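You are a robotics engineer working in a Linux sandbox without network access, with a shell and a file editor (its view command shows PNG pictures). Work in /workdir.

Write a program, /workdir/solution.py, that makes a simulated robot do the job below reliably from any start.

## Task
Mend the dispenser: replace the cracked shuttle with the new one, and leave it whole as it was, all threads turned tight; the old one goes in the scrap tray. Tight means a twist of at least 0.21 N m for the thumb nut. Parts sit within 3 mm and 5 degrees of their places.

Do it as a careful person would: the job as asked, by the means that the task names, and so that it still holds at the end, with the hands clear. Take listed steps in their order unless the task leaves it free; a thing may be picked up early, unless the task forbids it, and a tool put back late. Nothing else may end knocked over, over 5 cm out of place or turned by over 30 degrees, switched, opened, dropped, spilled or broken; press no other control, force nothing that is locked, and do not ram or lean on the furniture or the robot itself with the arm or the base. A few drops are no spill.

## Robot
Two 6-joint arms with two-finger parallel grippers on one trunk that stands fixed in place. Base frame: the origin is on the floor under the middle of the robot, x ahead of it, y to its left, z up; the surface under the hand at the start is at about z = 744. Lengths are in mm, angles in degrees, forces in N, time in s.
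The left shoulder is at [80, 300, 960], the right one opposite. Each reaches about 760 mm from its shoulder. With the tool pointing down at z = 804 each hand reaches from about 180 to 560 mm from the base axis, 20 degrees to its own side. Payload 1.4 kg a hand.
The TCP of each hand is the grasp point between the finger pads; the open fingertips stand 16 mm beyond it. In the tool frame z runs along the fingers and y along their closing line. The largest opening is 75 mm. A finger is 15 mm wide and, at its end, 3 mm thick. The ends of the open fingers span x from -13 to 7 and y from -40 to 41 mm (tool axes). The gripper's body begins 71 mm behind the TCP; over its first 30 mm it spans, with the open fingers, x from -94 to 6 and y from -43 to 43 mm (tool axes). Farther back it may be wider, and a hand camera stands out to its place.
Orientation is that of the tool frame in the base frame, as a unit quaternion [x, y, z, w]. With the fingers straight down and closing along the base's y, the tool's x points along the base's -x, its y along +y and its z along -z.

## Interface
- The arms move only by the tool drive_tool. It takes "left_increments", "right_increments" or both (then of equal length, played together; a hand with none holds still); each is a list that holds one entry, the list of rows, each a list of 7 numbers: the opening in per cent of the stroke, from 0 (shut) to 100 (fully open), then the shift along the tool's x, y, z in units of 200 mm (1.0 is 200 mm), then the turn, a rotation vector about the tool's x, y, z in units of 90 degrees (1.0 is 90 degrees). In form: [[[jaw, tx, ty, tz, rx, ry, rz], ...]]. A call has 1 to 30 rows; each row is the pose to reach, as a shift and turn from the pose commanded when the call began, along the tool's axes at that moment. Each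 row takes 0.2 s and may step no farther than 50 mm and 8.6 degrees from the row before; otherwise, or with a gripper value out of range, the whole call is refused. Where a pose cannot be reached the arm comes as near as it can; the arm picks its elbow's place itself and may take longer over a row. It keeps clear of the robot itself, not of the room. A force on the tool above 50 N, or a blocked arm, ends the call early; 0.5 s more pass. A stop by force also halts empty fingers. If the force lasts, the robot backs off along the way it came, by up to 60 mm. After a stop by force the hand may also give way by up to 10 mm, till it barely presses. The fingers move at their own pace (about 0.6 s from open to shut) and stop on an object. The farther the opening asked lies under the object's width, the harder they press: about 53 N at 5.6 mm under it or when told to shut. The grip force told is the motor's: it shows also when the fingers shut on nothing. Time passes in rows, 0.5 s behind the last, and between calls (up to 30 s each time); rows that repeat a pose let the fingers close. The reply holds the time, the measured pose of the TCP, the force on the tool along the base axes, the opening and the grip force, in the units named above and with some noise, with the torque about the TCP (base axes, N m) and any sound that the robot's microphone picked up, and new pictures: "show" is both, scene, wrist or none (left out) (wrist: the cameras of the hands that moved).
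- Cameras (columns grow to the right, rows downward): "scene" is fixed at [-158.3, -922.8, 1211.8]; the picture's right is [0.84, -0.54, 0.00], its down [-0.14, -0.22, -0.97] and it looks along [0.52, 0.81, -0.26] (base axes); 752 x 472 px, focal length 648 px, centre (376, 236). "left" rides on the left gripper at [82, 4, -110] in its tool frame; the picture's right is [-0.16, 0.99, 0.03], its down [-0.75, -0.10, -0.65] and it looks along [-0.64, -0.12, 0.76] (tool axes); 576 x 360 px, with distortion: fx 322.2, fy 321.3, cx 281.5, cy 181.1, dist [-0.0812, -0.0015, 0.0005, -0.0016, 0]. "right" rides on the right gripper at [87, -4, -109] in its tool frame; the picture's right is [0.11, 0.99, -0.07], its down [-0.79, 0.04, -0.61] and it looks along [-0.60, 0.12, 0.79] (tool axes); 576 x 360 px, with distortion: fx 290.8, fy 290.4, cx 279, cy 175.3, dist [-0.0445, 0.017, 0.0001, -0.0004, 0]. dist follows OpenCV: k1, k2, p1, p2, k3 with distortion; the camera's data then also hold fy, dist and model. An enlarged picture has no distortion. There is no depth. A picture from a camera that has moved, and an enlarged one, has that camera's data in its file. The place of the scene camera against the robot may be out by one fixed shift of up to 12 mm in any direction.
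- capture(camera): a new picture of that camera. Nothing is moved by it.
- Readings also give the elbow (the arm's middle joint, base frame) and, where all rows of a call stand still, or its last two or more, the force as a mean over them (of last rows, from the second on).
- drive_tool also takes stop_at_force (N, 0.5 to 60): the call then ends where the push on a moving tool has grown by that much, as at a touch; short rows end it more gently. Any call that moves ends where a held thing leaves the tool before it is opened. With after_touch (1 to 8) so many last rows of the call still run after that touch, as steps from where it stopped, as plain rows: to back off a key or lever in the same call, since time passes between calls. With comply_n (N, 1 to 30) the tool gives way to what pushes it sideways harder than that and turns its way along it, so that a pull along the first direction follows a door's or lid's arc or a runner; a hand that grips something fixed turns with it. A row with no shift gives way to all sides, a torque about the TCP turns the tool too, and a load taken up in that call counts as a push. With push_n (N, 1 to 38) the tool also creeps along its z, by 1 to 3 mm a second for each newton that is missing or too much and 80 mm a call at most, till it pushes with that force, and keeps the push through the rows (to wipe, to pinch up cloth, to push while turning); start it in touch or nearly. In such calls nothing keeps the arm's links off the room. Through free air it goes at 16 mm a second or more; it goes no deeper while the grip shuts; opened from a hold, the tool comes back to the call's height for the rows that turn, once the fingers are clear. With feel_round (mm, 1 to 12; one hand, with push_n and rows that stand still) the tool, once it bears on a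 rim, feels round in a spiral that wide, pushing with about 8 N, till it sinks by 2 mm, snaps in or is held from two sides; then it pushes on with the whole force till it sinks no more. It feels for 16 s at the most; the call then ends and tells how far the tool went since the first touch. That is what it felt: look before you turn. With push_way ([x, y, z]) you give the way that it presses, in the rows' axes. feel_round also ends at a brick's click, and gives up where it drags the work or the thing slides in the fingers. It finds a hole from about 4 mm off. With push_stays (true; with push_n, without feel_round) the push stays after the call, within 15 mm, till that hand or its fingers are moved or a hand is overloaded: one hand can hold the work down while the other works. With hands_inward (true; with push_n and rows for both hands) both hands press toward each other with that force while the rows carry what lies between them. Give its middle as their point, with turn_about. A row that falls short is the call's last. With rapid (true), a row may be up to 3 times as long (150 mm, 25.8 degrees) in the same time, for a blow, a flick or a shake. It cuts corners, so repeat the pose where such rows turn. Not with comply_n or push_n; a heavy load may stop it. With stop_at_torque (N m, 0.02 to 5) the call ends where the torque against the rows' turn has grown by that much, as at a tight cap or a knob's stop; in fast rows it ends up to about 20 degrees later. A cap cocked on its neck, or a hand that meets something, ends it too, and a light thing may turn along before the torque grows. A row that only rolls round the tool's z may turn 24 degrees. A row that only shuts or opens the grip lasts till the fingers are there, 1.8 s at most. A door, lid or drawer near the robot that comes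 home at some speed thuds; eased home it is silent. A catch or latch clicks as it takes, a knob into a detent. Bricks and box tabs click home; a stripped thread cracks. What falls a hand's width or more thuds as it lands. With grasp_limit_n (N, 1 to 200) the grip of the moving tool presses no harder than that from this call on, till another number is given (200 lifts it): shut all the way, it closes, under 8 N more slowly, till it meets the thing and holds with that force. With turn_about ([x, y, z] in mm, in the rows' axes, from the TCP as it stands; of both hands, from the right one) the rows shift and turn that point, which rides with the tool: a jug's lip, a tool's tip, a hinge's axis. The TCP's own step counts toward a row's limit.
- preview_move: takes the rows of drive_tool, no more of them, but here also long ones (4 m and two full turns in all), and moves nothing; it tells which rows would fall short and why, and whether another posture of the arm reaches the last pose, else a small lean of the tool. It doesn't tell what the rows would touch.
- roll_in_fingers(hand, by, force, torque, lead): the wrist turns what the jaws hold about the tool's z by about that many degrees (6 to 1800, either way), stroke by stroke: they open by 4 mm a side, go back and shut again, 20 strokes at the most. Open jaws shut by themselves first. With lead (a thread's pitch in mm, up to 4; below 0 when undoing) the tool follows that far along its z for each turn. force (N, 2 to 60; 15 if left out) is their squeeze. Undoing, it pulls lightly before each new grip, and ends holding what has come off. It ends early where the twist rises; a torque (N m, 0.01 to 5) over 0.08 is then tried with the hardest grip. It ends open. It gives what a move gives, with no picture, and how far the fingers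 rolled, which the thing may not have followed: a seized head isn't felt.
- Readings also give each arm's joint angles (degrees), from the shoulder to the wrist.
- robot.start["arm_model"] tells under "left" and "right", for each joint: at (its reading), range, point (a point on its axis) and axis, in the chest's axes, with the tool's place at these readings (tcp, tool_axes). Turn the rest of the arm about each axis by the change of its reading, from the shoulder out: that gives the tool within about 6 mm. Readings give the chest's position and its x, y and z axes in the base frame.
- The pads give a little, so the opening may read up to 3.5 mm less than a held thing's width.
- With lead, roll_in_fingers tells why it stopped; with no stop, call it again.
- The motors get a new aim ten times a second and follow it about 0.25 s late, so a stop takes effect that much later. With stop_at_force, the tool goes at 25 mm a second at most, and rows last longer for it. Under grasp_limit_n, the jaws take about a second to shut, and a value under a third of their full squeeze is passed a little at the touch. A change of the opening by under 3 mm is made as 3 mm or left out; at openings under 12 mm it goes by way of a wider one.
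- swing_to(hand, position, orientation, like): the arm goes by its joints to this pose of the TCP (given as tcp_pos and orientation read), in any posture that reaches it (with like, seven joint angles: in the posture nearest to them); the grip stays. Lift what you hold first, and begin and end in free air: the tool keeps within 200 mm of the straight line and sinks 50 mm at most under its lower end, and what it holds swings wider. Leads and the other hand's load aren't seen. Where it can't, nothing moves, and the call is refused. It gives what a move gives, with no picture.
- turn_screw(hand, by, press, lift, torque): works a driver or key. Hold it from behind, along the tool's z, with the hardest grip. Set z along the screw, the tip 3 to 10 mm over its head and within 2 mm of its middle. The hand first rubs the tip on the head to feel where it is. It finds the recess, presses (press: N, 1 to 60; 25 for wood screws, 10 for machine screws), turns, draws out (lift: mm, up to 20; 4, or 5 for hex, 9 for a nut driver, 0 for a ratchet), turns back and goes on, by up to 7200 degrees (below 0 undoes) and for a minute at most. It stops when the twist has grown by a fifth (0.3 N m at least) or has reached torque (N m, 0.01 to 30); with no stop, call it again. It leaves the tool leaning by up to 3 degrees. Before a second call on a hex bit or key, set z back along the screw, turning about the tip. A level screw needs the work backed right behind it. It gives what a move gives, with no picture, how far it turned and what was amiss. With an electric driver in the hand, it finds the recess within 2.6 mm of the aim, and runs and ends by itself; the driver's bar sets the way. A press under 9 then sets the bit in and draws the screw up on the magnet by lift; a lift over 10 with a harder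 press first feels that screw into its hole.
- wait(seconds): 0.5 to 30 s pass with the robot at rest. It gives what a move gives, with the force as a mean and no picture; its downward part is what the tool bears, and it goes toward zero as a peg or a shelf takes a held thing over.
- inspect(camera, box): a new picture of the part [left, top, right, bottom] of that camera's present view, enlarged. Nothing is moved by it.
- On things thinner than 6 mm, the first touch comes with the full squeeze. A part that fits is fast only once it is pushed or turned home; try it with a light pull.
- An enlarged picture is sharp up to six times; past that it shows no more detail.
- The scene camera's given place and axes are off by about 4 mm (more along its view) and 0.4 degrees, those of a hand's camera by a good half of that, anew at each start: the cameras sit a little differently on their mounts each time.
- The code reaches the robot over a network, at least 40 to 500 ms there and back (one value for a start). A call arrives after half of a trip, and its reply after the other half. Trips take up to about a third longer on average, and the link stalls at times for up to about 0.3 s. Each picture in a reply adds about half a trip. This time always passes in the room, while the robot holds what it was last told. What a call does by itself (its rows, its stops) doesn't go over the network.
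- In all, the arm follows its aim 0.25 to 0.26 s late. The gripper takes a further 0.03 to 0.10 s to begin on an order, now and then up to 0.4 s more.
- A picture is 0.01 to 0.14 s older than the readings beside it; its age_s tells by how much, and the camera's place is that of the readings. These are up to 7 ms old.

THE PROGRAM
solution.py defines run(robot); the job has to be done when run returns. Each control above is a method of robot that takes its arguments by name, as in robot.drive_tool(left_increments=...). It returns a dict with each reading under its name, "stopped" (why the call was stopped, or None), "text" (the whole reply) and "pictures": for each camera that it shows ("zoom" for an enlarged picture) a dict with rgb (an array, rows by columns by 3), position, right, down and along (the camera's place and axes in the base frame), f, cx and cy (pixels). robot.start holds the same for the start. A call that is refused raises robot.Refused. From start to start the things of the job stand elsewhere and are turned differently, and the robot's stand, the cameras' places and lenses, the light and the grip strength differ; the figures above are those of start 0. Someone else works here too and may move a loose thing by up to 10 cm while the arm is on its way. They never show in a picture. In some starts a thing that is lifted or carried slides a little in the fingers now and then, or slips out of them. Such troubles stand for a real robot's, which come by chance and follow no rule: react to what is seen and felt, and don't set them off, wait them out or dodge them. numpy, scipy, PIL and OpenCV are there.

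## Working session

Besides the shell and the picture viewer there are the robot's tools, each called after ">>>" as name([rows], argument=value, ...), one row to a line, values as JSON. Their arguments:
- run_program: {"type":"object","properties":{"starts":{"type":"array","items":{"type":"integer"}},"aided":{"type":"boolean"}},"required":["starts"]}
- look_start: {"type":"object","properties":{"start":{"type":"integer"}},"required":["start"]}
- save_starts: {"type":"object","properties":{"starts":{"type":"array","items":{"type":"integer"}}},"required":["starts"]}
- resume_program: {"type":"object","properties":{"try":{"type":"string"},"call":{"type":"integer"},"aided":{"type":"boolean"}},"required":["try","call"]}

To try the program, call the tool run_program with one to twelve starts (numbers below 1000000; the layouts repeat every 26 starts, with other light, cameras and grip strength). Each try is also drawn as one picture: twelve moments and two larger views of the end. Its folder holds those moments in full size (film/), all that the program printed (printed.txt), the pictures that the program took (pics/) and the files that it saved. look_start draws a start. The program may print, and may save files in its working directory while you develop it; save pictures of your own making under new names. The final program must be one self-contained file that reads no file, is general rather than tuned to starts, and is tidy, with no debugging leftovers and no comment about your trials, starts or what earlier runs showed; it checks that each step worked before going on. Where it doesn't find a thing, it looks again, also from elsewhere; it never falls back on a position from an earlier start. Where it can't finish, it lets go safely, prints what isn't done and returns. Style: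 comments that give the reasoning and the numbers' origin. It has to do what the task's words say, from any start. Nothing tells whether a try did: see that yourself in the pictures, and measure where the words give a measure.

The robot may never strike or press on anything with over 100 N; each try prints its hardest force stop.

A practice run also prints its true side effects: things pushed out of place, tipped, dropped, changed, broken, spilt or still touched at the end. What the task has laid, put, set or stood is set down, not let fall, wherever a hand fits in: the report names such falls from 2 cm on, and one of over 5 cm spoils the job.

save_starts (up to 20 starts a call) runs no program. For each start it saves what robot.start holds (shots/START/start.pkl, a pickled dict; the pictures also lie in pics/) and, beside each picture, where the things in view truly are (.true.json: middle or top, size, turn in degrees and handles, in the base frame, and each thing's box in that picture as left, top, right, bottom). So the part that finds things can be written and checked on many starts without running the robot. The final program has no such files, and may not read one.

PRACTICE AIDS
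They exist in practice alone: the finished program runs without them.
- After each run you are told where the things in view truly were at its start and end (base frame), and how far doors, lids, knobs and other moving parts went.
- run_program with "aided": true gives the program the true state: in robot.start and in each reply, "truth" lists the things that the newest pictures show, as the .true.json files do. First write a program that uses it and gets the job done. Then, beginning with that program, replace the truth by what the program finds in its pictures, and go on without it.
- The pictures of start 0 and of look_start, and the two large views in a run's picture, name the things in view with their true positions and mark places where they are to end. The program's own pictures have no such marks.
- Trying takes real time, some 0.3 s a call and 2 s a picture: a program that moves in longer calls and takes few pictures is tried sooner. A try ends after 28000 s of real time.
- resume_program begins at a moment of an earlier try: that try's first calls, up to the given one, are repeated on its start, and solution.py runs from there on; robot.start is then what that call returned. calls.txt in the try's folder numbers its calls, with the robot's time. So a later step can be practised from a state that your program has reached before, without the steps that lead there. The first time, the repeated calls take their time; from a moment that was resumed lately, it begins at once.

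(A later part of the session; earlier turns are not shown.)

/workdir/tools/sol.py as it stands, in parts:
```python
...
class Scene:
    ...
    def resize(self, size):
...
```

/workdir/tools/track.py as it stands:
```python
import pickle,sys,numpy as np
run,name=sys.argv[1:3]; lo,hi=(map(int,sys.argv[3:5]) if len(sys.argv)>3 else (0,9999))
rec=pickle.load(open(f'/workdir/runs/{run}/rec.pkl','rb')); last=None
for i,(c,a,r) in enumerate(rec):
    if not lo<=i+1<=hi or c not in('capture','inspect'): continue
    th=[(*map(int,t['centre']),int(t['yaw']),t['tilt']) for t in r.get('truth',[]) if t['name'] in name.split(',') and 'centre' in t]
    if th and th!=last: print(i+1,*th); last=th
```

>>> run_program(starts=[248,251,253,260,261,262,264,265,266,268,270,273], aided=true)

```text
start 248: the program ran to its end; ended at 943 s after 393 calls; force stops 0; side effects: none; picture: runs/039_start248/film.png
truly, at the start (base frame, mm): dispenser base middle [457.0, 240.0, 825.0], turned -174.0 degrees; shuttle middle [416.0, 52.0, 757.0], turned 97.0 degrees; guide plate middle [458.0, 234.0, 814.0], turned -174.0 degrees; pink hopper cone middle [458.0, 234.0, 823.0], turned -174.0 degrees; hopper tube middle [458.0, 234.0, 853.0], turned -174.0 degrees; top plate middle [458.0, 234.0, 899.0], turned -174.0 degrees; thumb nut middle [509.0, 240.0, 905.0], turned -174.0 degrees; thumb nut middle [407.0, 228.0, 905.0], turned -174.0 degrees; cracked shuttle middle [458.0, 231.0, 808.0], turned -174.0 degrees; scrap tray top [458.0, -101.0, 745.0], turned -110.0 degrees; folded pink t-shirt middle [364.0, -532.0, 771.0], turned -94.0 degrees; folded pink t-shirt middle [367.0, -539.0, 751.0], turned -96.0 degrees; scrap tray middle [458.0, -101.0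, 756.0], turned -110.0 degrees; kit leaflet middle [648.0, -426.0, 875.0], turned 130.0 degrees
truly, at the end (base frame, mm): dispenser base middle [456.0, 241.0, 825.0], turned -174.0 degrees; shuttle middle [456.0, 231.0, 808.0], turned -174.0 degrees; guide plate middle [456.0, 236.0, 813.0], turned -174.0 degrees; pink hopper cone middle [457.0, 236.0, 823.0], turned -173.0 degrees; hopper tube middle [457.0, 236.0, 853.0], turned -174.0 degrees; top plate middle [457.0, 236.0, 899.0], turned -174.0 degrees; thumb nut middle [507.0, 241.0, 905.0], turned -178.0 degrees; thumb nut middle [406.0, 229.0, 905.0], turned 171.0 degrees; cracked shuttle middle [456.0, -102.0, 760.0], turned -110.0 degrees; scrap tray top [458.0, -101.0, 745.0], turned -110.0 degrees; folded pink t-shirt middle [364.0, -532.0, 771.0], turned -94.0 degrees; folded pink t-shirt middle [367.0, -539.0, 751.0], turned -96.0 degrees; scrap tray middle [458.0, -101.0, 756.0], turned -110.0 degrees; kit leaflet middle [648.0, -426.0, 875.0], turned 130.0 degrees
Done; size 1.011 real 1884

start 251: the program ran to its end; ended at 815 s after 333 calls; force stops 0; side effects: none; picture: runs/039_start251/film.png
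truly, at the start (base frame, mm): dispenser base middle [434.0, 78.0, 824.0], turned -106.0 degrees; shuttle middle [532.0, -74.0, 752.0], turned -75.0 degrees; guide plate middle [440.0, 76.0, 812.0], turned -106.0 degrees; pink hopper cone middle [440.0, 76.0, 822.0], turned -106.0 degrees; hopper tube middle [440.0, 76.0, 853.0], turned -106.0 degrees; top plate middle [440.0, 76.0, 901.0], turned -106.0 degrees; thumb nut middle [454.0, 128.0, 907.0], turned -106.0 degrees; thumb nut middle [426.0, 25.0, 907.0], turned -106.0 degrees; cracked shuttle middle [443.0, 75.0, 805.0], turned -106.0 degrees; scrap tray top [642.0, -152.0, 740.0], turned -51.0 degrees; spinner leaflet middle [402.0, 483.0, 872.0], turned 135.0 degrees; scrap tray middle [642.0, -152.0, 751.0], turned -51.0 degrees; price sign middle [520.0, 609.0, 770.0], turned 149.0 degrees; dispenser leaflet middle [710.0, 169.0, 872.0], turned -45.0 degrees
truly, at the end (base frame, mm): dispenser base middle [415.0, 25.0, 824.0], turned -101.0 degrees; shuttle middle [424.0, 23.0, 805.0], turned -100.0 degrees; guide plate middle [421.0, 25.0, 812.0], turned -101.0 degrees; pink hopper cone middle [422.0, 24.0, 822.0], turned -101.0 degrees; hopper tube middle [421.0, 25.0, 853.0], turned -101.0 degrees; top plate middle [421.0, 25.0, 901.0], turned -101.0 degrees; thumb nut middle [399.0, 172.0, 744.0], turned -116.0 degrees; thumb nut middle [418.0, 1.0, 907.0], turned 134.0 degrees; cracked shuttle middle [652.0, -163.0, 756.0], turned 129.0 degrees; scrap tray top [642.0, -152.0, 740.0], turned -51.0 degrees; spinner leaflet middle [402.0, 483.0, 872.0], turned 135.0 degrees; price sign middle [520.0, 609.0, 770.0], turned 149.0 degrees
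Trouble in putting back the first nut: the thumb nut lies askew in the fingers.
Trouble in putting back the first nut: the left hand does not get to its aim.
Trouble in putting back the first nut: the left hand does not get to its aim.
Trouble in putting back the first nut: the left hand does not get to its aim.
Trouble in putting back the first nut: the left hand does not get to its aim.
Trouble in putting back the first nut: the left hand does not get to its aim.
Trouble in putting back the first nut: the left hand does not get to its aim.
Trouble in putting back the first nut: the left hand does not get to its aim.
Trouble in putting back the first nut: the left hand does not get to its aim.
Trouble in putting back the first nut: the left hand does not get to its aim.
Not done putting back the first nut

start 253: the program ran to its end; ended at 915 s after 443 calls; force stops 0; side effects: none; picture: runs/039_start253/film.png
truly, at the start (base frame, mm): dispenser base middle [530.0, 145.0, 825.0], turned -85.0 degrees; shuttle middle [562.0, -81.0, 760.0], turned -91.0 degrees; guide plate middle [536.0, 146.0, 814.0], turned -85.0 degrees; pink hopper cone middle [536.0, 146.0, 823.0], turned -85.0 degrees; hopper tube middle [536.0, 146.0, 851.0], turned -85.0 degrees; top plate middle [536.0, 146.0, 894.0], turned -85.0 degrees; thumb nut middle [532.0, 193.0, 900.0], turned -85.0 degrees; thumb nut middle [539.0, 98.0, 900.0], turned -85.0 degrees; cracked shuttle middle [538.0, 146.0, 808.0], turned -85.0 degrees; scrap tray top [550.0, -239.0, 750.0], turned -88.0 degrees; scrap tray middle [550.0, -239.0, 760.0], turned -88.0 degrees; folded pink t-shirt middle [498.0, -658.0, 776.0], turned -88.0 degrees; folded pink t-shirt middle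 [503.0, -665.0, 756.0], turned -90.0 degrees; spinner leaflet middle [801.0, 372.0, 884.0], turned 91.0 degrees
truly, at the end (base frame, mm): dispenser base middle [520.0, 140.0, 825.0], turned -85.0 degrees; shuttle middle [529.0, 140.0, 808.0], turned -86.0 degrees; guide plate middle [526.0, 141.0, 814.0], turned -85.0 degrees; pink hopper cone middle [526.0, 140.0, 823.0], turned -86.0 degrees; hopper tube middle [525.0, 140.0, 851.0], turned -86.0 degrees; top plate middle [525.0, 140.0, 894.0], turned -85.0 degrees; thumb nut middle [522.0, 188.0, 900.0], turned -26.0 degrees; thumb nut middle [529.0, 92.0, 900.0], turned -11.0 degrees; cracked shuttle middle [553.0, -226.0, 764.0], turned -88.0 degrees; scrap tray top [550.0, -239.0, 750.0], turned -88.0 degrees; scrap tray middle [550.0, -239.0, 760.0], turned -88.0 degrees; folded pink t-shirt middle [498.0, -658.0, 776.0], turned -88.0 degrees
Done; size 0.962 real 1934

start 260: the program ran to its end; ended at 905 s after 419 calls; force stops 0; side effects: none; picture: runs/039_start260/film.png
truly, at the start (base frame, mm): dispenser base middle [520.0, 206.0, 829.0], turned -48.0 degrees; shuttle middle [540.0, 14.0, 760.0], turned 43.0 degrees; guide plate middle [524.0, 210.0, 818.0], turned -48.0 degrees; pink hopper cone middle [524.0, 210.0, 828.0], turned -48.0 degrees; hopper tube middle [524.0, 210.0, 858.0], turned -48.0 degrees; top plate middle [524.0, 210.0, 905.0], turned -48.0 degrees; thumb nut middle [489.0, 248.0, 910.0], turned -48.0 degrees; thumb nut middle [559.0, 172.0, 910.0], turned -48.0 degrees; cracked shuttle middle [526.0, 212.0, 812.0], turned -48.0 degrees; scrap tray top [512.0, -153.0, 749.0], turned -87.0 degrees; scrap tray middle [512.0, -153.0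, 760.0], turned -87.0 degrees; folded pink t-shirt middle [516.0, -571.0, 774.0], turned -86.0 degrees; folded pink t-shirt middle [520.0, -578.0, 754.0], turned -89.0 degrees; spinner leaflet middle [796.0, 465.0, 873.0], turned 92.0 degrees
truly, at the end (base frame, mm): dispenser base middle [518.0, 205.0, 829.0], turned -48.0 degrees; shuttle middle [524.0, 212.0, 812.0], turned -49.0 degrees; guide plate middle [523.0, 209.0, 818.0], turned -48.0 degrees; pink hopper cone middle [522.0, 209.0, 828.0], turned -48.0 degrees; hopper tube middle [523.0, 209.0, 858.0], turned -47.0 degrees; top plate middle [522.0, 210.0, 905.0], turned -48.0 degrees; thumb nut middle [487.0, 248.0, 910.0], turned -48.0 degrees; thumb nut middle [556.0, 171.0, 910.0], turned 0.0 degrees; cracked shuttle middle [507.0, -144.0, 764.0], turned -86.0 degrees; scrap tray top [512.0, -153.0, 749.0], turned -87.0 degrees; folded pink t-shirt middle [516.0, -571.0, 774.0], turned -86.0 degrees; folded pink t-shirt middle [520.0, -578.0, 754.0], turned -89.0 degrees
Done; size 1.034 real 1844

start 261: the program ran to its end; ended at 1209 s after 449 calls; force stops 0; side effects: none; picture: runs/039_start261/film.png
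truly, at the start (base frame, mm): dispenser base middle [506.0, 147.0, 816.0], turned -97.0 degrees; shuttle middle [642.0, 201.0, 752.0], turned 18.0 degrees; guide plate middle [511.0, 146.0, 805.0], turned -97.0 degrees; pink hopper cone middle [511.0, 146.0, 814.0], turned -97.0 degrees; hopper tube middle [511.0, 146.0, 842.0], turned -97.0 degrees; top plate middle [511.0, 146.0, 885.0], turned -97.0 degrees; thumb nut middle [517.0, 194.0, 890.0], turned -97.0 degrees; thumb nut middle [506.0, 99.0, 890.0], turned -97.0 degrees; cracked shuttle middle [514.0, 146.0, 800.0], turned -97.0 degrees; scrap tray top [542.0, -167.0, 742.0], turned -73.0 degrees; scrap tray middle [542.0, -167.0, 753.0], turned -73.0 degrees; folded pink t-shirt middle [499.0, -558.0, 768.0], turned -89.0 degrees; folded pink t-shirt middle [503.0, -565.0, 748.0], turned -91.0 degrees
truly, at the end (base frame, mm): dispenser base middle [504.0, 147.0, 816.0], turned -96.0 degrees; shuttle middle [513.0, 146.0, 800.0], turned -96.0 degrees; guide plate middle [510.0, 146.0, 805.0], turned -96.0 degrees; pink hopper cone middle [510.0, 146.0, 814.0], turned -96.0 degrees; hopper tube middle [509.0, 146.0, 842.0], turned -96.0 degrees; top plate middle [509.0, 146.0, 885.0], turned -96.0 degrees; thumb nut middle [515.0, 194.0, 890.0], turned -113.0 degrees; thumb nut middle [505.0, 99.0, 890.0], turned -40.0 degrees; cracked shuttle middle [536.0, -169.0, 756.0], turned -85.0 degrees; scrap tray top [542.0, -167.0, 742.0], turned -73.0 degrees; folded pink t-shirt middle [499.0, -558.0, 768.0], turned -89.0 degrees; folded pink t-shirt middle [503.0, -565.0, 748.0], turned -91.0 degrees
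Done; size 0.95 real 2191

start 262: the program ran to its end; ended at 1209 s after 503 calls; force stops 0; side effects: none; picture: runs/039_start262/film.png
truly, at the start (base frame, mm): dispenser base middle [535.0, 145.0, 823.0], turned -127.0 degrees; shuttle middle [527.0, -105.0, 761.0], turned -94.0 degrees; guide plate middle [539.0, 142.0, 812.0], turned -127.0 degrees; pink hopper cone middle [539.0, 142.0, 821.0], turned -127.0 degrees; hopper tube middle [539.0, 142.0, 848.0], turned -127.0 degrees; top plate middle [539.0, 142.0, 890.0], turned -127.0 degrees; thumb nut middle [567.0, 179.0, 895.0], turned -127.0 degrees; thumb nut middle [511.0, 106.0, 895.0], turned -127.0 degrees; cracked shuttle middle [541.0, 141.0, 807.0], turned -127.0 degrees; scrap tray top [512.0, -236.0, 751.0], turned -87.0 degrees; scrap tray middle [512.0, -236.0, 762.0], turned -87.0 degrees; folded pink t-shirt middle [473.0, -671.0, 777.0], turned -88.0 degrees; spinner leaflet middle [779.0, 358.0, 870.0], turned 91.0 degrees; folded pink t-shirt middle [477.0, -678.0, 757.0], turned -90.0 degrees; dispenser leaflet middle [776.0, -73.0, 870.0], turned -81.0 degrees; kit leaflet middle [773.0, -516.0, 870.0], turned 110.0 degrees
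truly, at the end (base frame, mm): dispenser base middle [532.0, 145.0, 823.0], turned -129.0 degrees; shuttle middle [538.0, 140.0, 807.0], turned -129.0 degrees; guide plate middle [536.0, 141.0, 812.0], turned -129.0 degrees; pink hopper cone middle [536.0, 141.0, 821.0], turned -129.0 degrees; hopper tube middle [536.0, 142.0, 848.0], turned -130.0 degrees; top plate middle [537.0, 142.0, 890.0], turned -129.0 degrees; thumb nut middle [565.0, 178.0, 895.0], turned -154.0 degrees; thumb nut middle [507.0, 105.0, 895.0], turned -83.0 degrees; cracked shuttle middle [515.0, -237.0, 765.0], turned -99.0 degrees; scrap tray top [512.0, -236.0, 751.0], turned -87.0 degrees; scrap tray middle [512.0, -236.0, 762.0], turned -87.0 degrees; folded pink t-shirt middle [473.0, -671.0, 777.0], turned -88.0 degrees
Trouble in fitting the new shuttle: the new shuttle isn't home.
Done; size 0.925 real 2373

start 264: the program ran to its end; ended at 922 s after 394 calls; force stops 0; side effects: none; picture: runs/039_start264/film.png
truly, at the start (base frame, mm): dispenser base middle [466.0, 187.0, 820.0], turned -77.0 degrees; shuttle middle [391.0, -6.0, 751.0], turned 35.0 degrees; guide plate middle [471.0, 188.0, 809.0], turned -77.0 degrees; pink hopper cone middle [471.0, 188.0, 818.0], turned -77.0 degrees; hopper tube middle [471.0, 188.0, 849.0], turned -77.0 degrees; top plate middle [471.0, 188.0, 896.0], turned -77.0 degrees; thumb nut middle [459.0, 239.0, 901.0], turned -77.0 degrees; thumb nut middle [483.0, 138.0, 901.0], turned -77.0 degrees; cracked shuttle middle [474.0, 189.0, 803.0], turned -77.0 degrees; scrap tray top [478.0, -242.0, 739.0], turned -105.0 degrees; scrap tray middle [478.0, -242.0, 749.0], turned -105.0 degrees; dispenser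 leaflet middle [764.0, -125.0, 874.0], turned -95.0 degrees; spinner leaflet middle [805.0, 314.0, 874.0], turned 85.0 degrees
truly, at the end (base frame, mm): dispenser base middle [462.0, 186.0, 820.0], turned -77.0 degrees; shuttle middle [472.0, 188.0, 803.0], turned -78.0 degrees; guide plate middle [469.0, 188.0, 809.0], turned -77.0 degrees; pink hopper cone middle [468.0, 188.0, 818.0], turned -78.0 degrees; hopper tube middle [469.0, 188.0, 849.0], turned -77.0 degrees; top plate middle [468.0, 188.0, 896.0], turned -78.0 degrees; thumb nut middle [457.0, 238.0, 901.0], turned -18.0 degrees; thumb nut middle [479.0, 137.0, 901.0], turned -21.0 degrees; cracked shuttle middle [483.0, -231.0, 755.0], turned -106.0 degrees; scrap tray top [478.0, -242.0, 739.0], turned -105.0 degrees; scrap tray middle [478.0, -242.0, 749.0], turned -105.0 degrees; folded pink t-shirt middle [393.0, -677.0, 765.0], turned -94.0 degrees; folded pink t-shirt middle [397.0, -685.0, 745.0], turned -96.0 degrees
Done; size 1.03 real 1787

start 265: the program ran to its end; ended at 1043 s after 477 calls; force stops 0; side effects: scrap tray was pushed out of place; picture: runs/039_start265/film.png
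truly, at the start (base frame, mm): dispenser base middle [486.0, 252.0, 826.0], turned -143.0 degrees; shuttle middle [437.0, -6.0, 764.0], turned 146.0 degrees; guide plate middle [489.0, 248.0, 815.0], turned -143.0 degrees; pink hopper cone middle [489.0, 248.0, 824.0], turned -143.0 degrees; hopper tube middle [489.0, 248.0, 852.0], turned -143.0 degrees; top plate middle [489.0, 248.0, 894.0], turned -143.0 degrees; thumb nut middle [526.0, 276.0, 899.0], turned -143.0 degrees; thumb nut middle [451.0, 220.0, 899.0], turned -143.0 degrees; cracked shuttle middle [490.0, 245.0, 810.0], turned -143.0 degrees; scrap tray middle [540.0, -163.0, 765.0], turned -73.0 degrees; folded pink t-shirt middle [534.0, -556.0, 780.0], turned -83.0 degrees; folded pink t-shirt middle [539.0, -563.0, 760.0], turned -85.0 degrees; spinner leaflet middle [744.0, 496.0, 883.0], turned 96.0 degrees
truly, at the end (base frame, mm): dispenser base middle [485.0, 252.0, 826.0], turned -144.0 degrees; shuttle middle [489.0, 245.0, 810.0], turned -144.0 degrees; guide plate middle [488.0, 247.0, 815.0], turned -144.0 degrees; pink hopper cone middle [489.0, 247.0, 824.0], turned -144.0 degrees; hopper tube middle [489.0, 247.0, 852.0], turned -144.0 degrees; top plate middle [489.0, 247.0, 893.0], turned -144.0 degrees; thumb nut middle [526.0, 275.0, 899.0], turned -23.0 degrees; thumb nut middle [450.0, 221.0, 899.0], turned -17.0 degrees; cracked shuttle middle [541.0, -132.0, 768.0], turned 145.0 degrees; scrap tray top [537.0, -138.0, 754.0], turned -35.0 degrees; folded pink t-shirt middle [534.0, -556.0, 780.0], turned -83.0 degrees; folded pink t-shirt middle [539.0, -563.0, 760.0], turned -85.0 degrees
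Trouble in scrapping the cracked shuttle: the left arm stopped: stopped in row 4 (left hand): the held thing left the tool; the commanded pose is now the measured one.
Trouble in scrapping the cracked shuttle: the scrap tray isn't where it was.
Done; size 0.925 real 1809

start 266: the program ran to its end; ended at 1104 s after 447 calls; force stops 0; side effects: none; picture: runs/039_start266/film.png
truly, at the start (base frame, mm): dispenser base middle [536.0, 95.0, 812.0], turned -64.0 degrees; shuttle middle [355.0, 50.0, 748.0], turned -162.0 degrees; guide plate middle [541.0, 97.0, 801.0], turned -64.0 degrees; pink hopper cone middle [541.0, 97.0, 810.0], turned -64.0 degrees; hopper tube middle [541.0, 97.0, 839.0], turned -64.0 degrees; top plate middle [541.0, 97.0, 882.0], turned -64.0 degrees; thumb nut middle [519.0, 140.0, 887.0], turned -64.0 degrees; thumb nut middle [562.0, 54.0, 887.0], turned -64.0 degrees; cracked shuttle middle [543.0, 98.0, 796.0], turned -64.0 degrees; scrap tray top [476.0, -212.0, 737.0], turned -99.0 degrees; scrap tray middle [476.0, -212.0, 748.0], turned -99.0 degrees; folded pink t-shirt middle [486.0, -633.0, 763.0], turned -84.0 degrees; folded pink t-shirt middle [491.0, -640.0, 743.0], turned -87.0 degrees; kit leaflet middle [770.0, -476.0, 858.0], turned 75.0 degrees
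truly, at the end (base frame, mm): dispenser base middle [529.0, 100.0, 812.0], turned -66.0 degrees; shuttle middle [537.0, 104.0, 796.0], turned -66.0 degrees; guide plate middle [534.0, 103.0, 801.0], turned -66.0 degrees; pink hopper cone middle [534.0, 103.0, 810.0], turned -41.0 degrees; hopper tube middle [534.0, 103.0, 839.0], turned -66.0 degrees; top plate middle [533.0, 103.0, 882.0], turned -66.0 degrees; thumb nut middle [514.0, 146.0, 887.0], turned 2.0 degrees; thumb nut middle [553.0, 58.0, 887.0], turned -27.0 degrees; cracked shuttle middle [473.0, -208.0, 751.0], turned -102.0 degrees; scrap tray top [476.0, -212.0, 737.0], turned -99.0 degrees; scrap tray middle [476.0, -212.0, 748.0], turned -99.0 degrees; folded pink t-shirt middle [486.0, -633.0, 763.0], turned -84.0 degrees; folded pink t-shirt middle [491.0, -640.0, 743.0], turned -87.0 degrees
Done; size 0.959 real 2134

start 268: the program ran to its end; ended at 1080 s after 457 calls; force stops 0; side effects: none; picture: runs/039_start268/film.png
truly, at the start (base frame, mm): dispenser base middle [453.0, 181.0, 827.0], turned -63.0 degrees; shuttle middle [396.0, 0.0, 757.0], turned -149.0 degrees; guide plate middle [458.0, 184.0, 815.0], turned -63.0 degrees; pink hopper cone middle [458.0, 184.0, 825.0], turned -63.0 degrees; hopper tube middle [458.0, 184.0, 856.0], turned -63.0 degrees; top plate middle [458.0, 184.0, 903.0], turned -63.0 degrees; thumb nut middle [434.0, 231.0, 909.0], turned -63.0 degrees; thumb nut middle [482.0, 138.0, 909.0], turned -63.0 degrees; cracked shuttle middle [461.0, 186.0, 809.0], turned -63.0 degrees; scrap tray top [406.0, -152.0, 745.0], turned -108.0 degrees; scrap tray middle [406.0, -152.0, 756.0], turned -108.0 degrees; folded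 pink t-shirt middle [319.0, -586.0, 771.0], turned -94.0 degrees; kit leaflet middle [616.0, -521.0, 877.0], turned 70.0 degrees; folded pink t-shirt middle [322.0, -593.0, 751.0], turned -97.0 degrees; spinner leaflet middle [736.0, 403.0, 877.0], turned 85.0 degrees; dispenser leaflet middle [692.0, -35.0, 877.0], turned -95.0 degrees
truly, at the end (base frame, mm): dispenser base middle [451.0, 182.0, 827.0], turned -61.0 degrees; shuttle middle [459.0, 187.0, 809.0], turned -61.0 degrees; guide plate middle [456.0, 185.0, 815.0], turned -61.0 degrees; pink hopper cone middle [456.0, 185.0, 825.0], turned -61.0 degrees; hopper tube middle [456.0, 185.0, 856.0], turned -62.0 degrees; top plate middle [456.0, 185.0, 903.0], turned -61.0 degrees; thumb nut middle [431.0, 230.0, 909.0], turned -36.0 degrees; thumb nut middle [482.0, 139.0, 909.0], turned -71.0 degrees; cracked shuttle middle [411.0, -138.0, 761.0], turned -106.0 degrees; scrap tray top [406.0, -152.0, 745.0], turned -108.0 degrees; folded pink t-shirt middle [319.0, -586.0, 771.0], turned -94.0 degrees; folded pink t-shirt middle [322.0, -593.0, 751.0], turned -97.0 degrees; scrap tray middle [406.0, -152.0, 756.0], turned -108.0 degrees
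Trouble in fitting the new shuttle: the left hand does not get to its aim.
Done; size 1.041 real 1966

start 270: the program ran to its end; ended at 1160 s after 499 calls; force stops 0; side effects: none; picture: runs/039_start270/film.png
truly, at the start (base frame, mm): dispenser base middle [503.0, 87.0, 830.0], turned -113.0 degrees; shuttle middle [544.0, -119.0, 763.0], turned 125.0 degrees; guide plate middle [508.0, 85.0, 819.0], turned -113.0 degrees; pink hopper cone middle [508.0, 85.0, 828.0], turned -113.0 degrees; hopper tube middle [508.0, 85.0, 858.0], turned -113.0 degrees; top plate middle [508.0, 85.0, 903.0], turned -113.0 degrees; thumb nut middle [528.0, 131.0, 908.0], turned -113.0 degrees; thumb nut middle [489.0, 39.0, 908.0], turned -113.0 degrees; cracked shuttle middle [511.0, 84.0, 813.0], turned -113.0 degrees; scrap tray top [569.0, -261.0, 752.0], turned -97.0 degrees; scrap tray middle [569.0, -261.0, 764.0], turned -97.0 degrees; folded pink t-shirt middle [533.0, -680.0, 778.0], turned -86.0 degrees; spinner leaflet middle [808.0, 357.0, 887.0], turned 93.0 degrees; folded pink t-shirt middle [538.0, -688.0, 758.0], turned -89.0 degrees
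truly, at the end (base frame, mm): dispenser base middle [493.0, 88.0, 830.0], turned -113.0 degrees; shuttle middle [502.0, 85.0, 813.0], turned -113.0 degrees; guide plate middle [499.0, 86.0, 819.0], turned -112.0 degrees; pink hopper cone middle [498.0, 85.0, 828.0], turned -112.0 degrees; hopper tube middle [498.0, 86.0, 858.0], turned -113.0 degrees; top plate middle [498.0, 86.0, 903.0], turned -113.0 degrees; thumb nut middle [517.0, 132.0, 908.0], turned -107.0 degrees; thumb nut middle [479.0, 40.0, 908.0], turned -26.0 degrees; cracked shuttle middle [566.0, -261.0, 767.0], turned -97.0 degrees; scrap tray top [569.0, -261.0, 752.0], turned -97.0 degrees; scrap tray middle [569.0, -261.0, 764.0], turned -97.0 degrees
Done; size 0.996 real 2162

start 273: the program ran to its end; ended at 672 s after 240 calls; force stops 0; side effects: none; picture: runs/039_start273/film.png
truly, at the start (base frame, mm): dispenser base middle [465.0, 57.0, 833.0], turned -35.0 degrees; shuttle middle [626.0, -78.0, 765.0], turned 130.0 degrees; guide plate middle [468.0, 61.0, 821.0], turned -35.0 degrees; pink hopper cone middle [468.0, 61.0, 831.0], turned -35.0 degrees; hopper tube middle [468.0, 61.0, 861.0], turned -35.0 degrees; top plate middle [468.0, 61.0, 906.0], turned -35.0 degrees; thumb nut middle [426.0, 90.0, 912.0], turned -35.0 degrees; thumb nut middle [509.0, 33.0, 912.0], turned -35.0 degrees; cracked shuttle middle [469.0, 64.0, 816.0], turned -35.0 degrees; scrap tray top [712.0, -135.0, 754.0], turned -41.0 degrees; spinner leaflet middle [532.0, 503.0, 888.0], turned 130.0 degrees; scrap tray middle [712.0, -135.0, 764.0], turned -41.0 degrees; price sign middle [633.0, 638.0, 783.0], turned 127.0 degrees; dispenser leaflet middle [812.0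, 163.0, 888.0], turned -50.0 degrees
truly, at the end (base frame, mm): dispenser base middle [465.0, 57.0, 833.0], turned -34.0 degrees; shuttle middle [621.0, 32.0, 765.0], turned 106.0 degrees; guide plate middle [467.0, 62.0, 821.0], turned -34.0 degrees; pink hopper cone middle [467.0, 62.0, 831.0], turned -34.0 degrees; hopper tube middle [467.0, 62.0, 861.0], turned -34.0 degrees; top plate middle [467.0, 62.0, 906.0], turned -34.0 degrees; thumb nut middle [445.0, 78.0, 912.0], turned -159.0 degrees; thumb nut middle [487.0, 47.0, 912.0], turned 134.0 degrees; cracked shuttle middle [707.0, -145.0, 769.0], turned -53.0 degrees; scrap tray top [712.0, -135.0, 754.0], turned -41.0 degrees; spinner leaflet middle [532.0, 503.0, 888.0], turned 130.0 degrees
Trouble in fitting the new shuttle: the right arm stopped: stopped in row 6 (right hand): the held thing left the tool; the commanded pose is now the measured one.
Trouble in fitting the new shuttle: no arm can take the new shuttle as it is needed.
Trouble in fitting the new shuttle: no arm can take the new shuttle as it is needed.
Trouble in fitting the new shuttle: no arm can take the new shuttle as it is needed.
Trouble in fitting the new shuttle: no arm can take the new shuttle as it is needed.
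Trouble in fitting the new shuttle: no arm can take the new shuttle as it is needed.
Trouble in fitting the new shuttle: no arm can take the new shuttle as it is needed.
Trouble in fitting the new shuttle: no arm can take the new shuttle as it is needed.
Trouble in fitting the new shuttle: no arm can take the new shuttle as it is needed.
Trouble in fitting the new shuttle: no arm can take the new shuttle as it is needed.
Not done fitting the new shuttle
```

```bash
cd /workdir; f=runs/039_start251/log.txt; python3 tools/track.py 039_start251 "thumb nut" 100 290 | tail -22; n=$(grep -n "STEP 6" $f | cut -d: -f1); sed -n "$n,$((n+58))p" $f | cut -c1-135
```

```text
100 (448, 104, 907, 132, 0) (424, 25, 910, -71, 0)
106 (448, 104, 907, 132, 0) (424, 25, 912, -45, 0)
118 (447, 104, 907, 131, 0) (424, 25, 914, -19, 0)
125 (447, 104, 907, 131, 0) (423, 26, 925, 129, 1)
133 (447, 104, 907, 131, 0) (433, 52, 907, 130, 0)
158 (447, 104, 921, 132, 0) (433, 52, 922, 130, 0)
162 (447, 104, 923, 132, 0) (433, 52, 923, 130, 0)
167 (447, 104, 923, 132, 1) (433, 52, 923, 130, 1)
185 (446, 103, 907, 132, 0) (432, 52, 907, 130, 0)
224 (446, 103, 907, 132, 0) (433, 52, 907, 130, 0)
235 (446, 102, 922, 131, 0) (432, 51, 922, 129, 0)
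237 (446, 103, 922, 131, 1) (432, 51, 923, 130, 1)
241 (446, 103, 922, 131, 1) (432, 52, 923, 130, 1)
252 (446, 103, 922, 132, 1) (432, 52, 923, 130, 1)
265 (447, 102, 907, 132, 0) (433, 51, 907, 130, 0)
277 (452, 127, 914, 131, 0) (433, 51, 907, 130, 0)
284 (449, 120, 914, 131, 0) (431, 44, 907, 130, 0)
289 (445, 111, 914, 130, 0) (428, 35, 907, 131, 0)
    STEP 6 putting back the first nut
    NUTHAND left 25 -103.87 56.13
    path 4 1.0 [ 15.91  95.75  18.91 604.67] 0.78 0
    #266 drive L 14r rapid=True t679.5 p[445.9,105.7,952.5] F[-8.6,3.2,-3.2] M[0.01,-0.07,0.03] w39.6 g0.1 
    #267 cap left
    look left 0.8 res [ 0.43  1.58 -0.54  0.31 -0.08  0.02] moved [2.27 0.02]
    refine thumb nut 0.86 [ 0.6  -0.91  0.1  -0.31 -0.08  0.  ]
    #268 drive L 1r rapid=True t681.0 p[448.1,103.9,947.6] F[0.0,-0.8,0.5] M[0.04,0.05,-0.03] w39.6 g0.0 
    #269 drive L 7r rapid=True t683.2 p[448.3,104.9,925.7] F[-2.7,1.1,-1.4] M[0.03,-0.03,0.05] w39.6 g0.1 
      glide miss [ 0.99 -1.48 -1.4  -0.18  0.1   0.09]
    #270 cap left
    look left 0.76 res [ 1.51  2.04  0.24  0.13 -0.29  0.44] moved [3.09 0.44]
    refine thumb nut 0.89 [ 0.12  0.36  0.09 -0.13 -0.01  0.  ]
    #271 drive L 6r rapid=True t685.8 p[447.9,104.5,920.6] F[-1.9,0.3,-1.9] M[0.0,-0.02,0.01] w39.6 g0.3 
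      glide miss [ 0.49 -1.23 -0.02 -0.19  0.04 -0.02]
    #272 drive L 1r rapid=True t687.0 p[448.3,104.2,921.5] F[-3.9,1.15,-0.33] M[-0.02,-0.05,0.0] w25.5 g56.3 
    #273 drive L 7r rapid=True t689.1 p[447.1,104.8,934.9] F[4.9,-1.5,-0.3] M[-0.03,0.04,-0.02] w25.5 g56.3 
      glide miss [ 1.01 -0.52  1.55 -0.4  -0.38 -0.07]
    #274 drive L 8r rapid=True t691.5 p[453.2,131.7,934.6] F[1.2,-0.8,0.3] M[0.06,0.03,0.03] w25.3 g55.6 
      glide miss [-0.19 -1.26  1.8  -0.11 -0.14  0.04]
    #275 drive L 6r rapid=True t693.5 p[453.1,131.4,934.6] F[-0.8,0.1,-2.2] M[0.05,-0.02,0.04] w25.3 g55.9 
      glide miss [-0.09 -0.96  1.79 -0.11 -0.3   0.07]
    #276 drive L 7r rapid=True t695.7 p[452.6,130.2,935.2] F[1.4,-0.6,-0.6] M[0.03,0.07,-0.02] w25.3 g55.4 
      glide miss [ 0.4   0.23  1.21 -0.35 -0.06  0.02]
    #277 cap left
    #278 ins left
    look left 0.78 res [ 1.93  2.87 -0.06  0.27 -0.08  0.17] moved [3.97 0.17]
    refine thumb nut 0.39 [-0.01 -4.44  3.1  -6.18 -0.01  0.  ]
    TROUBLE putting back the first nut the thumb nut lies askew in the fingers
    NUTHAND left 25 -103.87 56.13
    #279 cap left
    look left 0.77 res [ 1.41  3.36  0.2   0.11 -0.32  0.4 ] moved [4.2 0.4]
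    refine thumb nut 0.58 [-0.01 -4.05  2.21 -1.08  0.01  0.  ]
    #280 drive L 8r rapid=True t700.3 p[451.6,127.3,935.4] F[0.0,4.0,-1.3] M[0.0,0.16,-0.04] w25.3 g55.9 
      glide miss [ -5.19 -18.74  -0.98  -3.43   0.97  -1.77]
    #281 drive L 7r rapid=True t702.5 p[451.4,126.5,935.1] F[1.8,4.3,0.8] M[0.07,-0.08,0.0] w25.3 g56.0 
      glide miss [ -5.   -17.96  -0.68  -4.01   1.1   -1.55]
    #282 drive L 7r rapid=True t704.6 p[448.9,119.9,935.0] F[-1.9,4.0,-0.5] M[0.11,-0.2,0.03] w25.3 g55.7 
      glide miss [ -2.5  -11.42  -0.56  -3.27   1.19  -0.74]
    #283 drive L 8r rapid=True t707.0 p[449.0,119.7,934.9] F[0.3,4.5,1.0] M[0.11,-0.04,0.03] w25.3 g55.4 
      glide miss [ -2.61 -11.21  -0.48  -3.37   0.87  -1.09]
    TROUBLE putting back the first nut the left hand does not get to its aim
    NUTHAND left 25 -103.87 56.13
    #284 cap left
    look left 0.74 res [-0.55 -0.92  0.87  0.54 -0.32  0.  ] moved [14.16  0.13]
    refine thumb nut 0.58 [ 0.2  -0.98 -0.96 -3.07  0.03 -0.  ]
    #285 drive L 6r rapid=True t709.8 p[444.8,109.9,935.2] F[-0.6,5.9,1.9] M[0.0,-0.13,0.01] w25.3 g56.4 
      glide miss [ -2.21 -10.36   0.02  -3.54   1.03  -0.44]
    #286 drive L 6r rapid=True t711.8 p[444.7,110.1,935.2] F[-1.2,6.0,0.7] M[0.05,0.05,0.03] w25.3 g56.0 
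      glide miss [ -2.1  -10.57   0.04  -3.3    1.27  -0.48]
    #287 drive L 7r rapid=True t714.0 p[444.9,110.2,934.9] F[-2.4,6.3,0.6] M[0.02,-0.33,0.03] w25.3 g56.0 
      glide miss [ -2.3  -10.65   0.31  -3.21   0.83  -0.65]
    #288 drive L 8r rapid=True t716.3 p[444.8,110.0,935.2] F[5.2,3.4,3.1] M[0.07,0.03,-0.08] w25.3 g55.9 
      glide miss [ -2.2  -10.46   0.03  -3.14   1.14  -0.29]
    TROUBLE putting back the first nut the left hand does not get to its aim
    NUTHAND left 25 -105.76 54.24
    #289 cap left
    look left 0.75 res [-0.42 -0.91  0.55  0.53 -0.25  0.  ] moved [9.53 0.81]
    refine thumb nut 0.51 [-0.03  1.08  0.29  0.42  0.07  0.  ]
```

```bash
cd /workdir && ls runs/039_start251/o02[6-8]*; python3 - <<'EOF'
import cv2,numpy as np,glob
fs=[glob.glob(f'/workdir/runs/039_start251/o{n:04d}*')[0] for n in (278,279)]+sorted(glob.glob('/workdir/runs/038_start225/o0[23]*thu*'))[2:3]+[sorted(glob.glob('/workdir/runs/039_start251/o0125*'))[0]]
ims=[cv2.resize(cv2.imread(f),(640,400)) for f in fs]; print(fs)
cv2.imwrite('/tmp/v.png',np.vstack([np.hstack(ims[:2]),np.hstack(ims[2:])]))
EOF
sed -n 176,250p lib/c_vision.py
```

```text
runs/039_start251/o0265_new.jpg
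runs/039_start251/o0267_thu.jpg
runs/039_start251/o0270_thu.jpg
runs/039_start251/o0278_thu.jpg
runs/039_start251/o0279_thu.jpg
runs/039_start251/o0284_thu.jpg
runs/039_start251/o0289_thu.jpg
['/workdir/runs/039_start251/o0278_thu.jpg', '/workdir/runs/039_start251/o0279_thu.jpg', '/workdir/runs/038_start225/o0289_thu.jpg', '/workdir/runs/039_start251/o0125_thu.jpg']
    if len(J) < 12:
        return step, 0.
    # Each point is drawn to all edges near it, less and less widely, so that stray edges lose their pull.
    for width in np.maximum(0.5 * reach * 0.85 ** np.arange(6), 0.5):
        miss = place - (J @ step)[:, None]
        pull = np.minimum(height, 15) * np.exp(-0.5 * (miss / width) ** 2)
        total = pull.sum(1) + 1e-9
        # Neighbouring points err alike, so about six of them count as one measurement.
        weight = total / (total + 3) / (6 * width ** 2)
        step += np.linalg.solve(J.T @ (J * weight[:, None]) + stiffness,
                                J.T @ (weight * (pull * miss).sum(1) / total) - stiffness @ (moved + step))
    return step, float(((np.abs(place - (J @ step)[:, None]) < 1) & (height > 3)).any(1).mean())


def fit(views, bodies, T, doubt, others=(), pivot=None, reaches=(8, 5, 3, 2, 1.5), guess=None):
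    """Move the frame T, which carries bodies [(body, pose in T)], until their edges lie on the pictures'.

    doubt: how far T may be off (three shifts, and three turns about the pivot, in its own axes).
    Returns the new T and the share of edge points that found an edge within a pixel.
    """
    pivot = T[:3, 3] if pivot is None else pivot
    start, T, share = T, T if guess is None else guess, 0.
    moved = np.r_[apply(T @ inv(start), pivot) - pivot, offset(start, T)[3:]]
    axes = np.kron(np.eye(2), start[:3, :3])
    for reach in reaches:
        terms = [(np.c_[rate, np.radians(np.cross(points - pivot - moved[:3], rate))], *edges) for points, rate, *edges
                 in (edge_terms(view, [(b, T @ P) for b, P in bodies], others, reach) for view in views)]
        step, share = toward_edges(terms, reach, axes / np.square(doubt) @ axes.T, moved)
        moved += step
        T = nudged(start, moved, pivot)
    return T, share


def search(views, bodies, T, doubt, others=(), pivot=None, reach=30, scale=1., guess=None):
    """fit() from several first guesses, since parallel edges can trap a single one.

    reach: how many pixels the outline may be off in the first view; scale: its enlargement.
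    """
    def attempt(first, reaches=(7 * scale, 4 * scale, 2.5 * scale)):
        return fit(views, bodies, T, doubt, others, pivot, reaches, first)

    guess = T if guess is None else guess
    moved = slide(views[0], [(b, guess @ P) for b, P in bodies], others, reach)[0] @ guess
    best = max(attempt(guess), attempt(moved), key=lambda found: found[1])
    # The distance is what a picture tells least well.
    away = 0.02 * (apply(best[0], bodies[0][0].starts.mean(0)) - views[0].camera[:3, 3])
    best = max([best] + [attempt(shift(*sign * away) @ best[0]) for sign in (-1, 1)], key=lambda found: found[1])
    return attempt(best[0], (4 * scale, 2.5 * scale, 2, 1.5))


def fit_in_patch(view, patch, body, T, doubt, others, pivot):
    """Like fit(), but move a body until all of it that isn't hidden lies within a patch of the picture.

    Unlike edges, a patch leads the way from far off. Returns the new T and the share of the body that is on it.
    """
    allowed = patch | view.cover(others, 1) | (view.clear == 0)
    outside = cv2.GaussianBlur(distance_transform_edt(~allowed) - distance_transform_edt(allowed), (0, 0), 0.7)
    points = body.edges(apply(inv(T), view.camera[:3, 3]), 4 / view.focal[0])[0]

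    def moved(x):
        return nudged(T, np.kron(np.eye(2), T[:3, :3]) @ (x * doubt), pivot)

    def misses(x):
        pixels = view.project(apply(moved(x), points))
        return np.r_[np.maximum(map_coordinates(outside, pixels.T[::-1], order=1, cval=-1) + 1, 0), 2 * x]

    def overlap(P):
        covered = view.cover([(body, P)], 0)
        return (covered & patch).sum() / (covered.sum() + 1)

    # From a single start the body might slip away behind what hides it.
    best = max((moved(least_squares(misses, x).x) for x in np.vstack([np.eye(6), -np.eye(6)])), key=overlap)
    return best, overlap(best)
```

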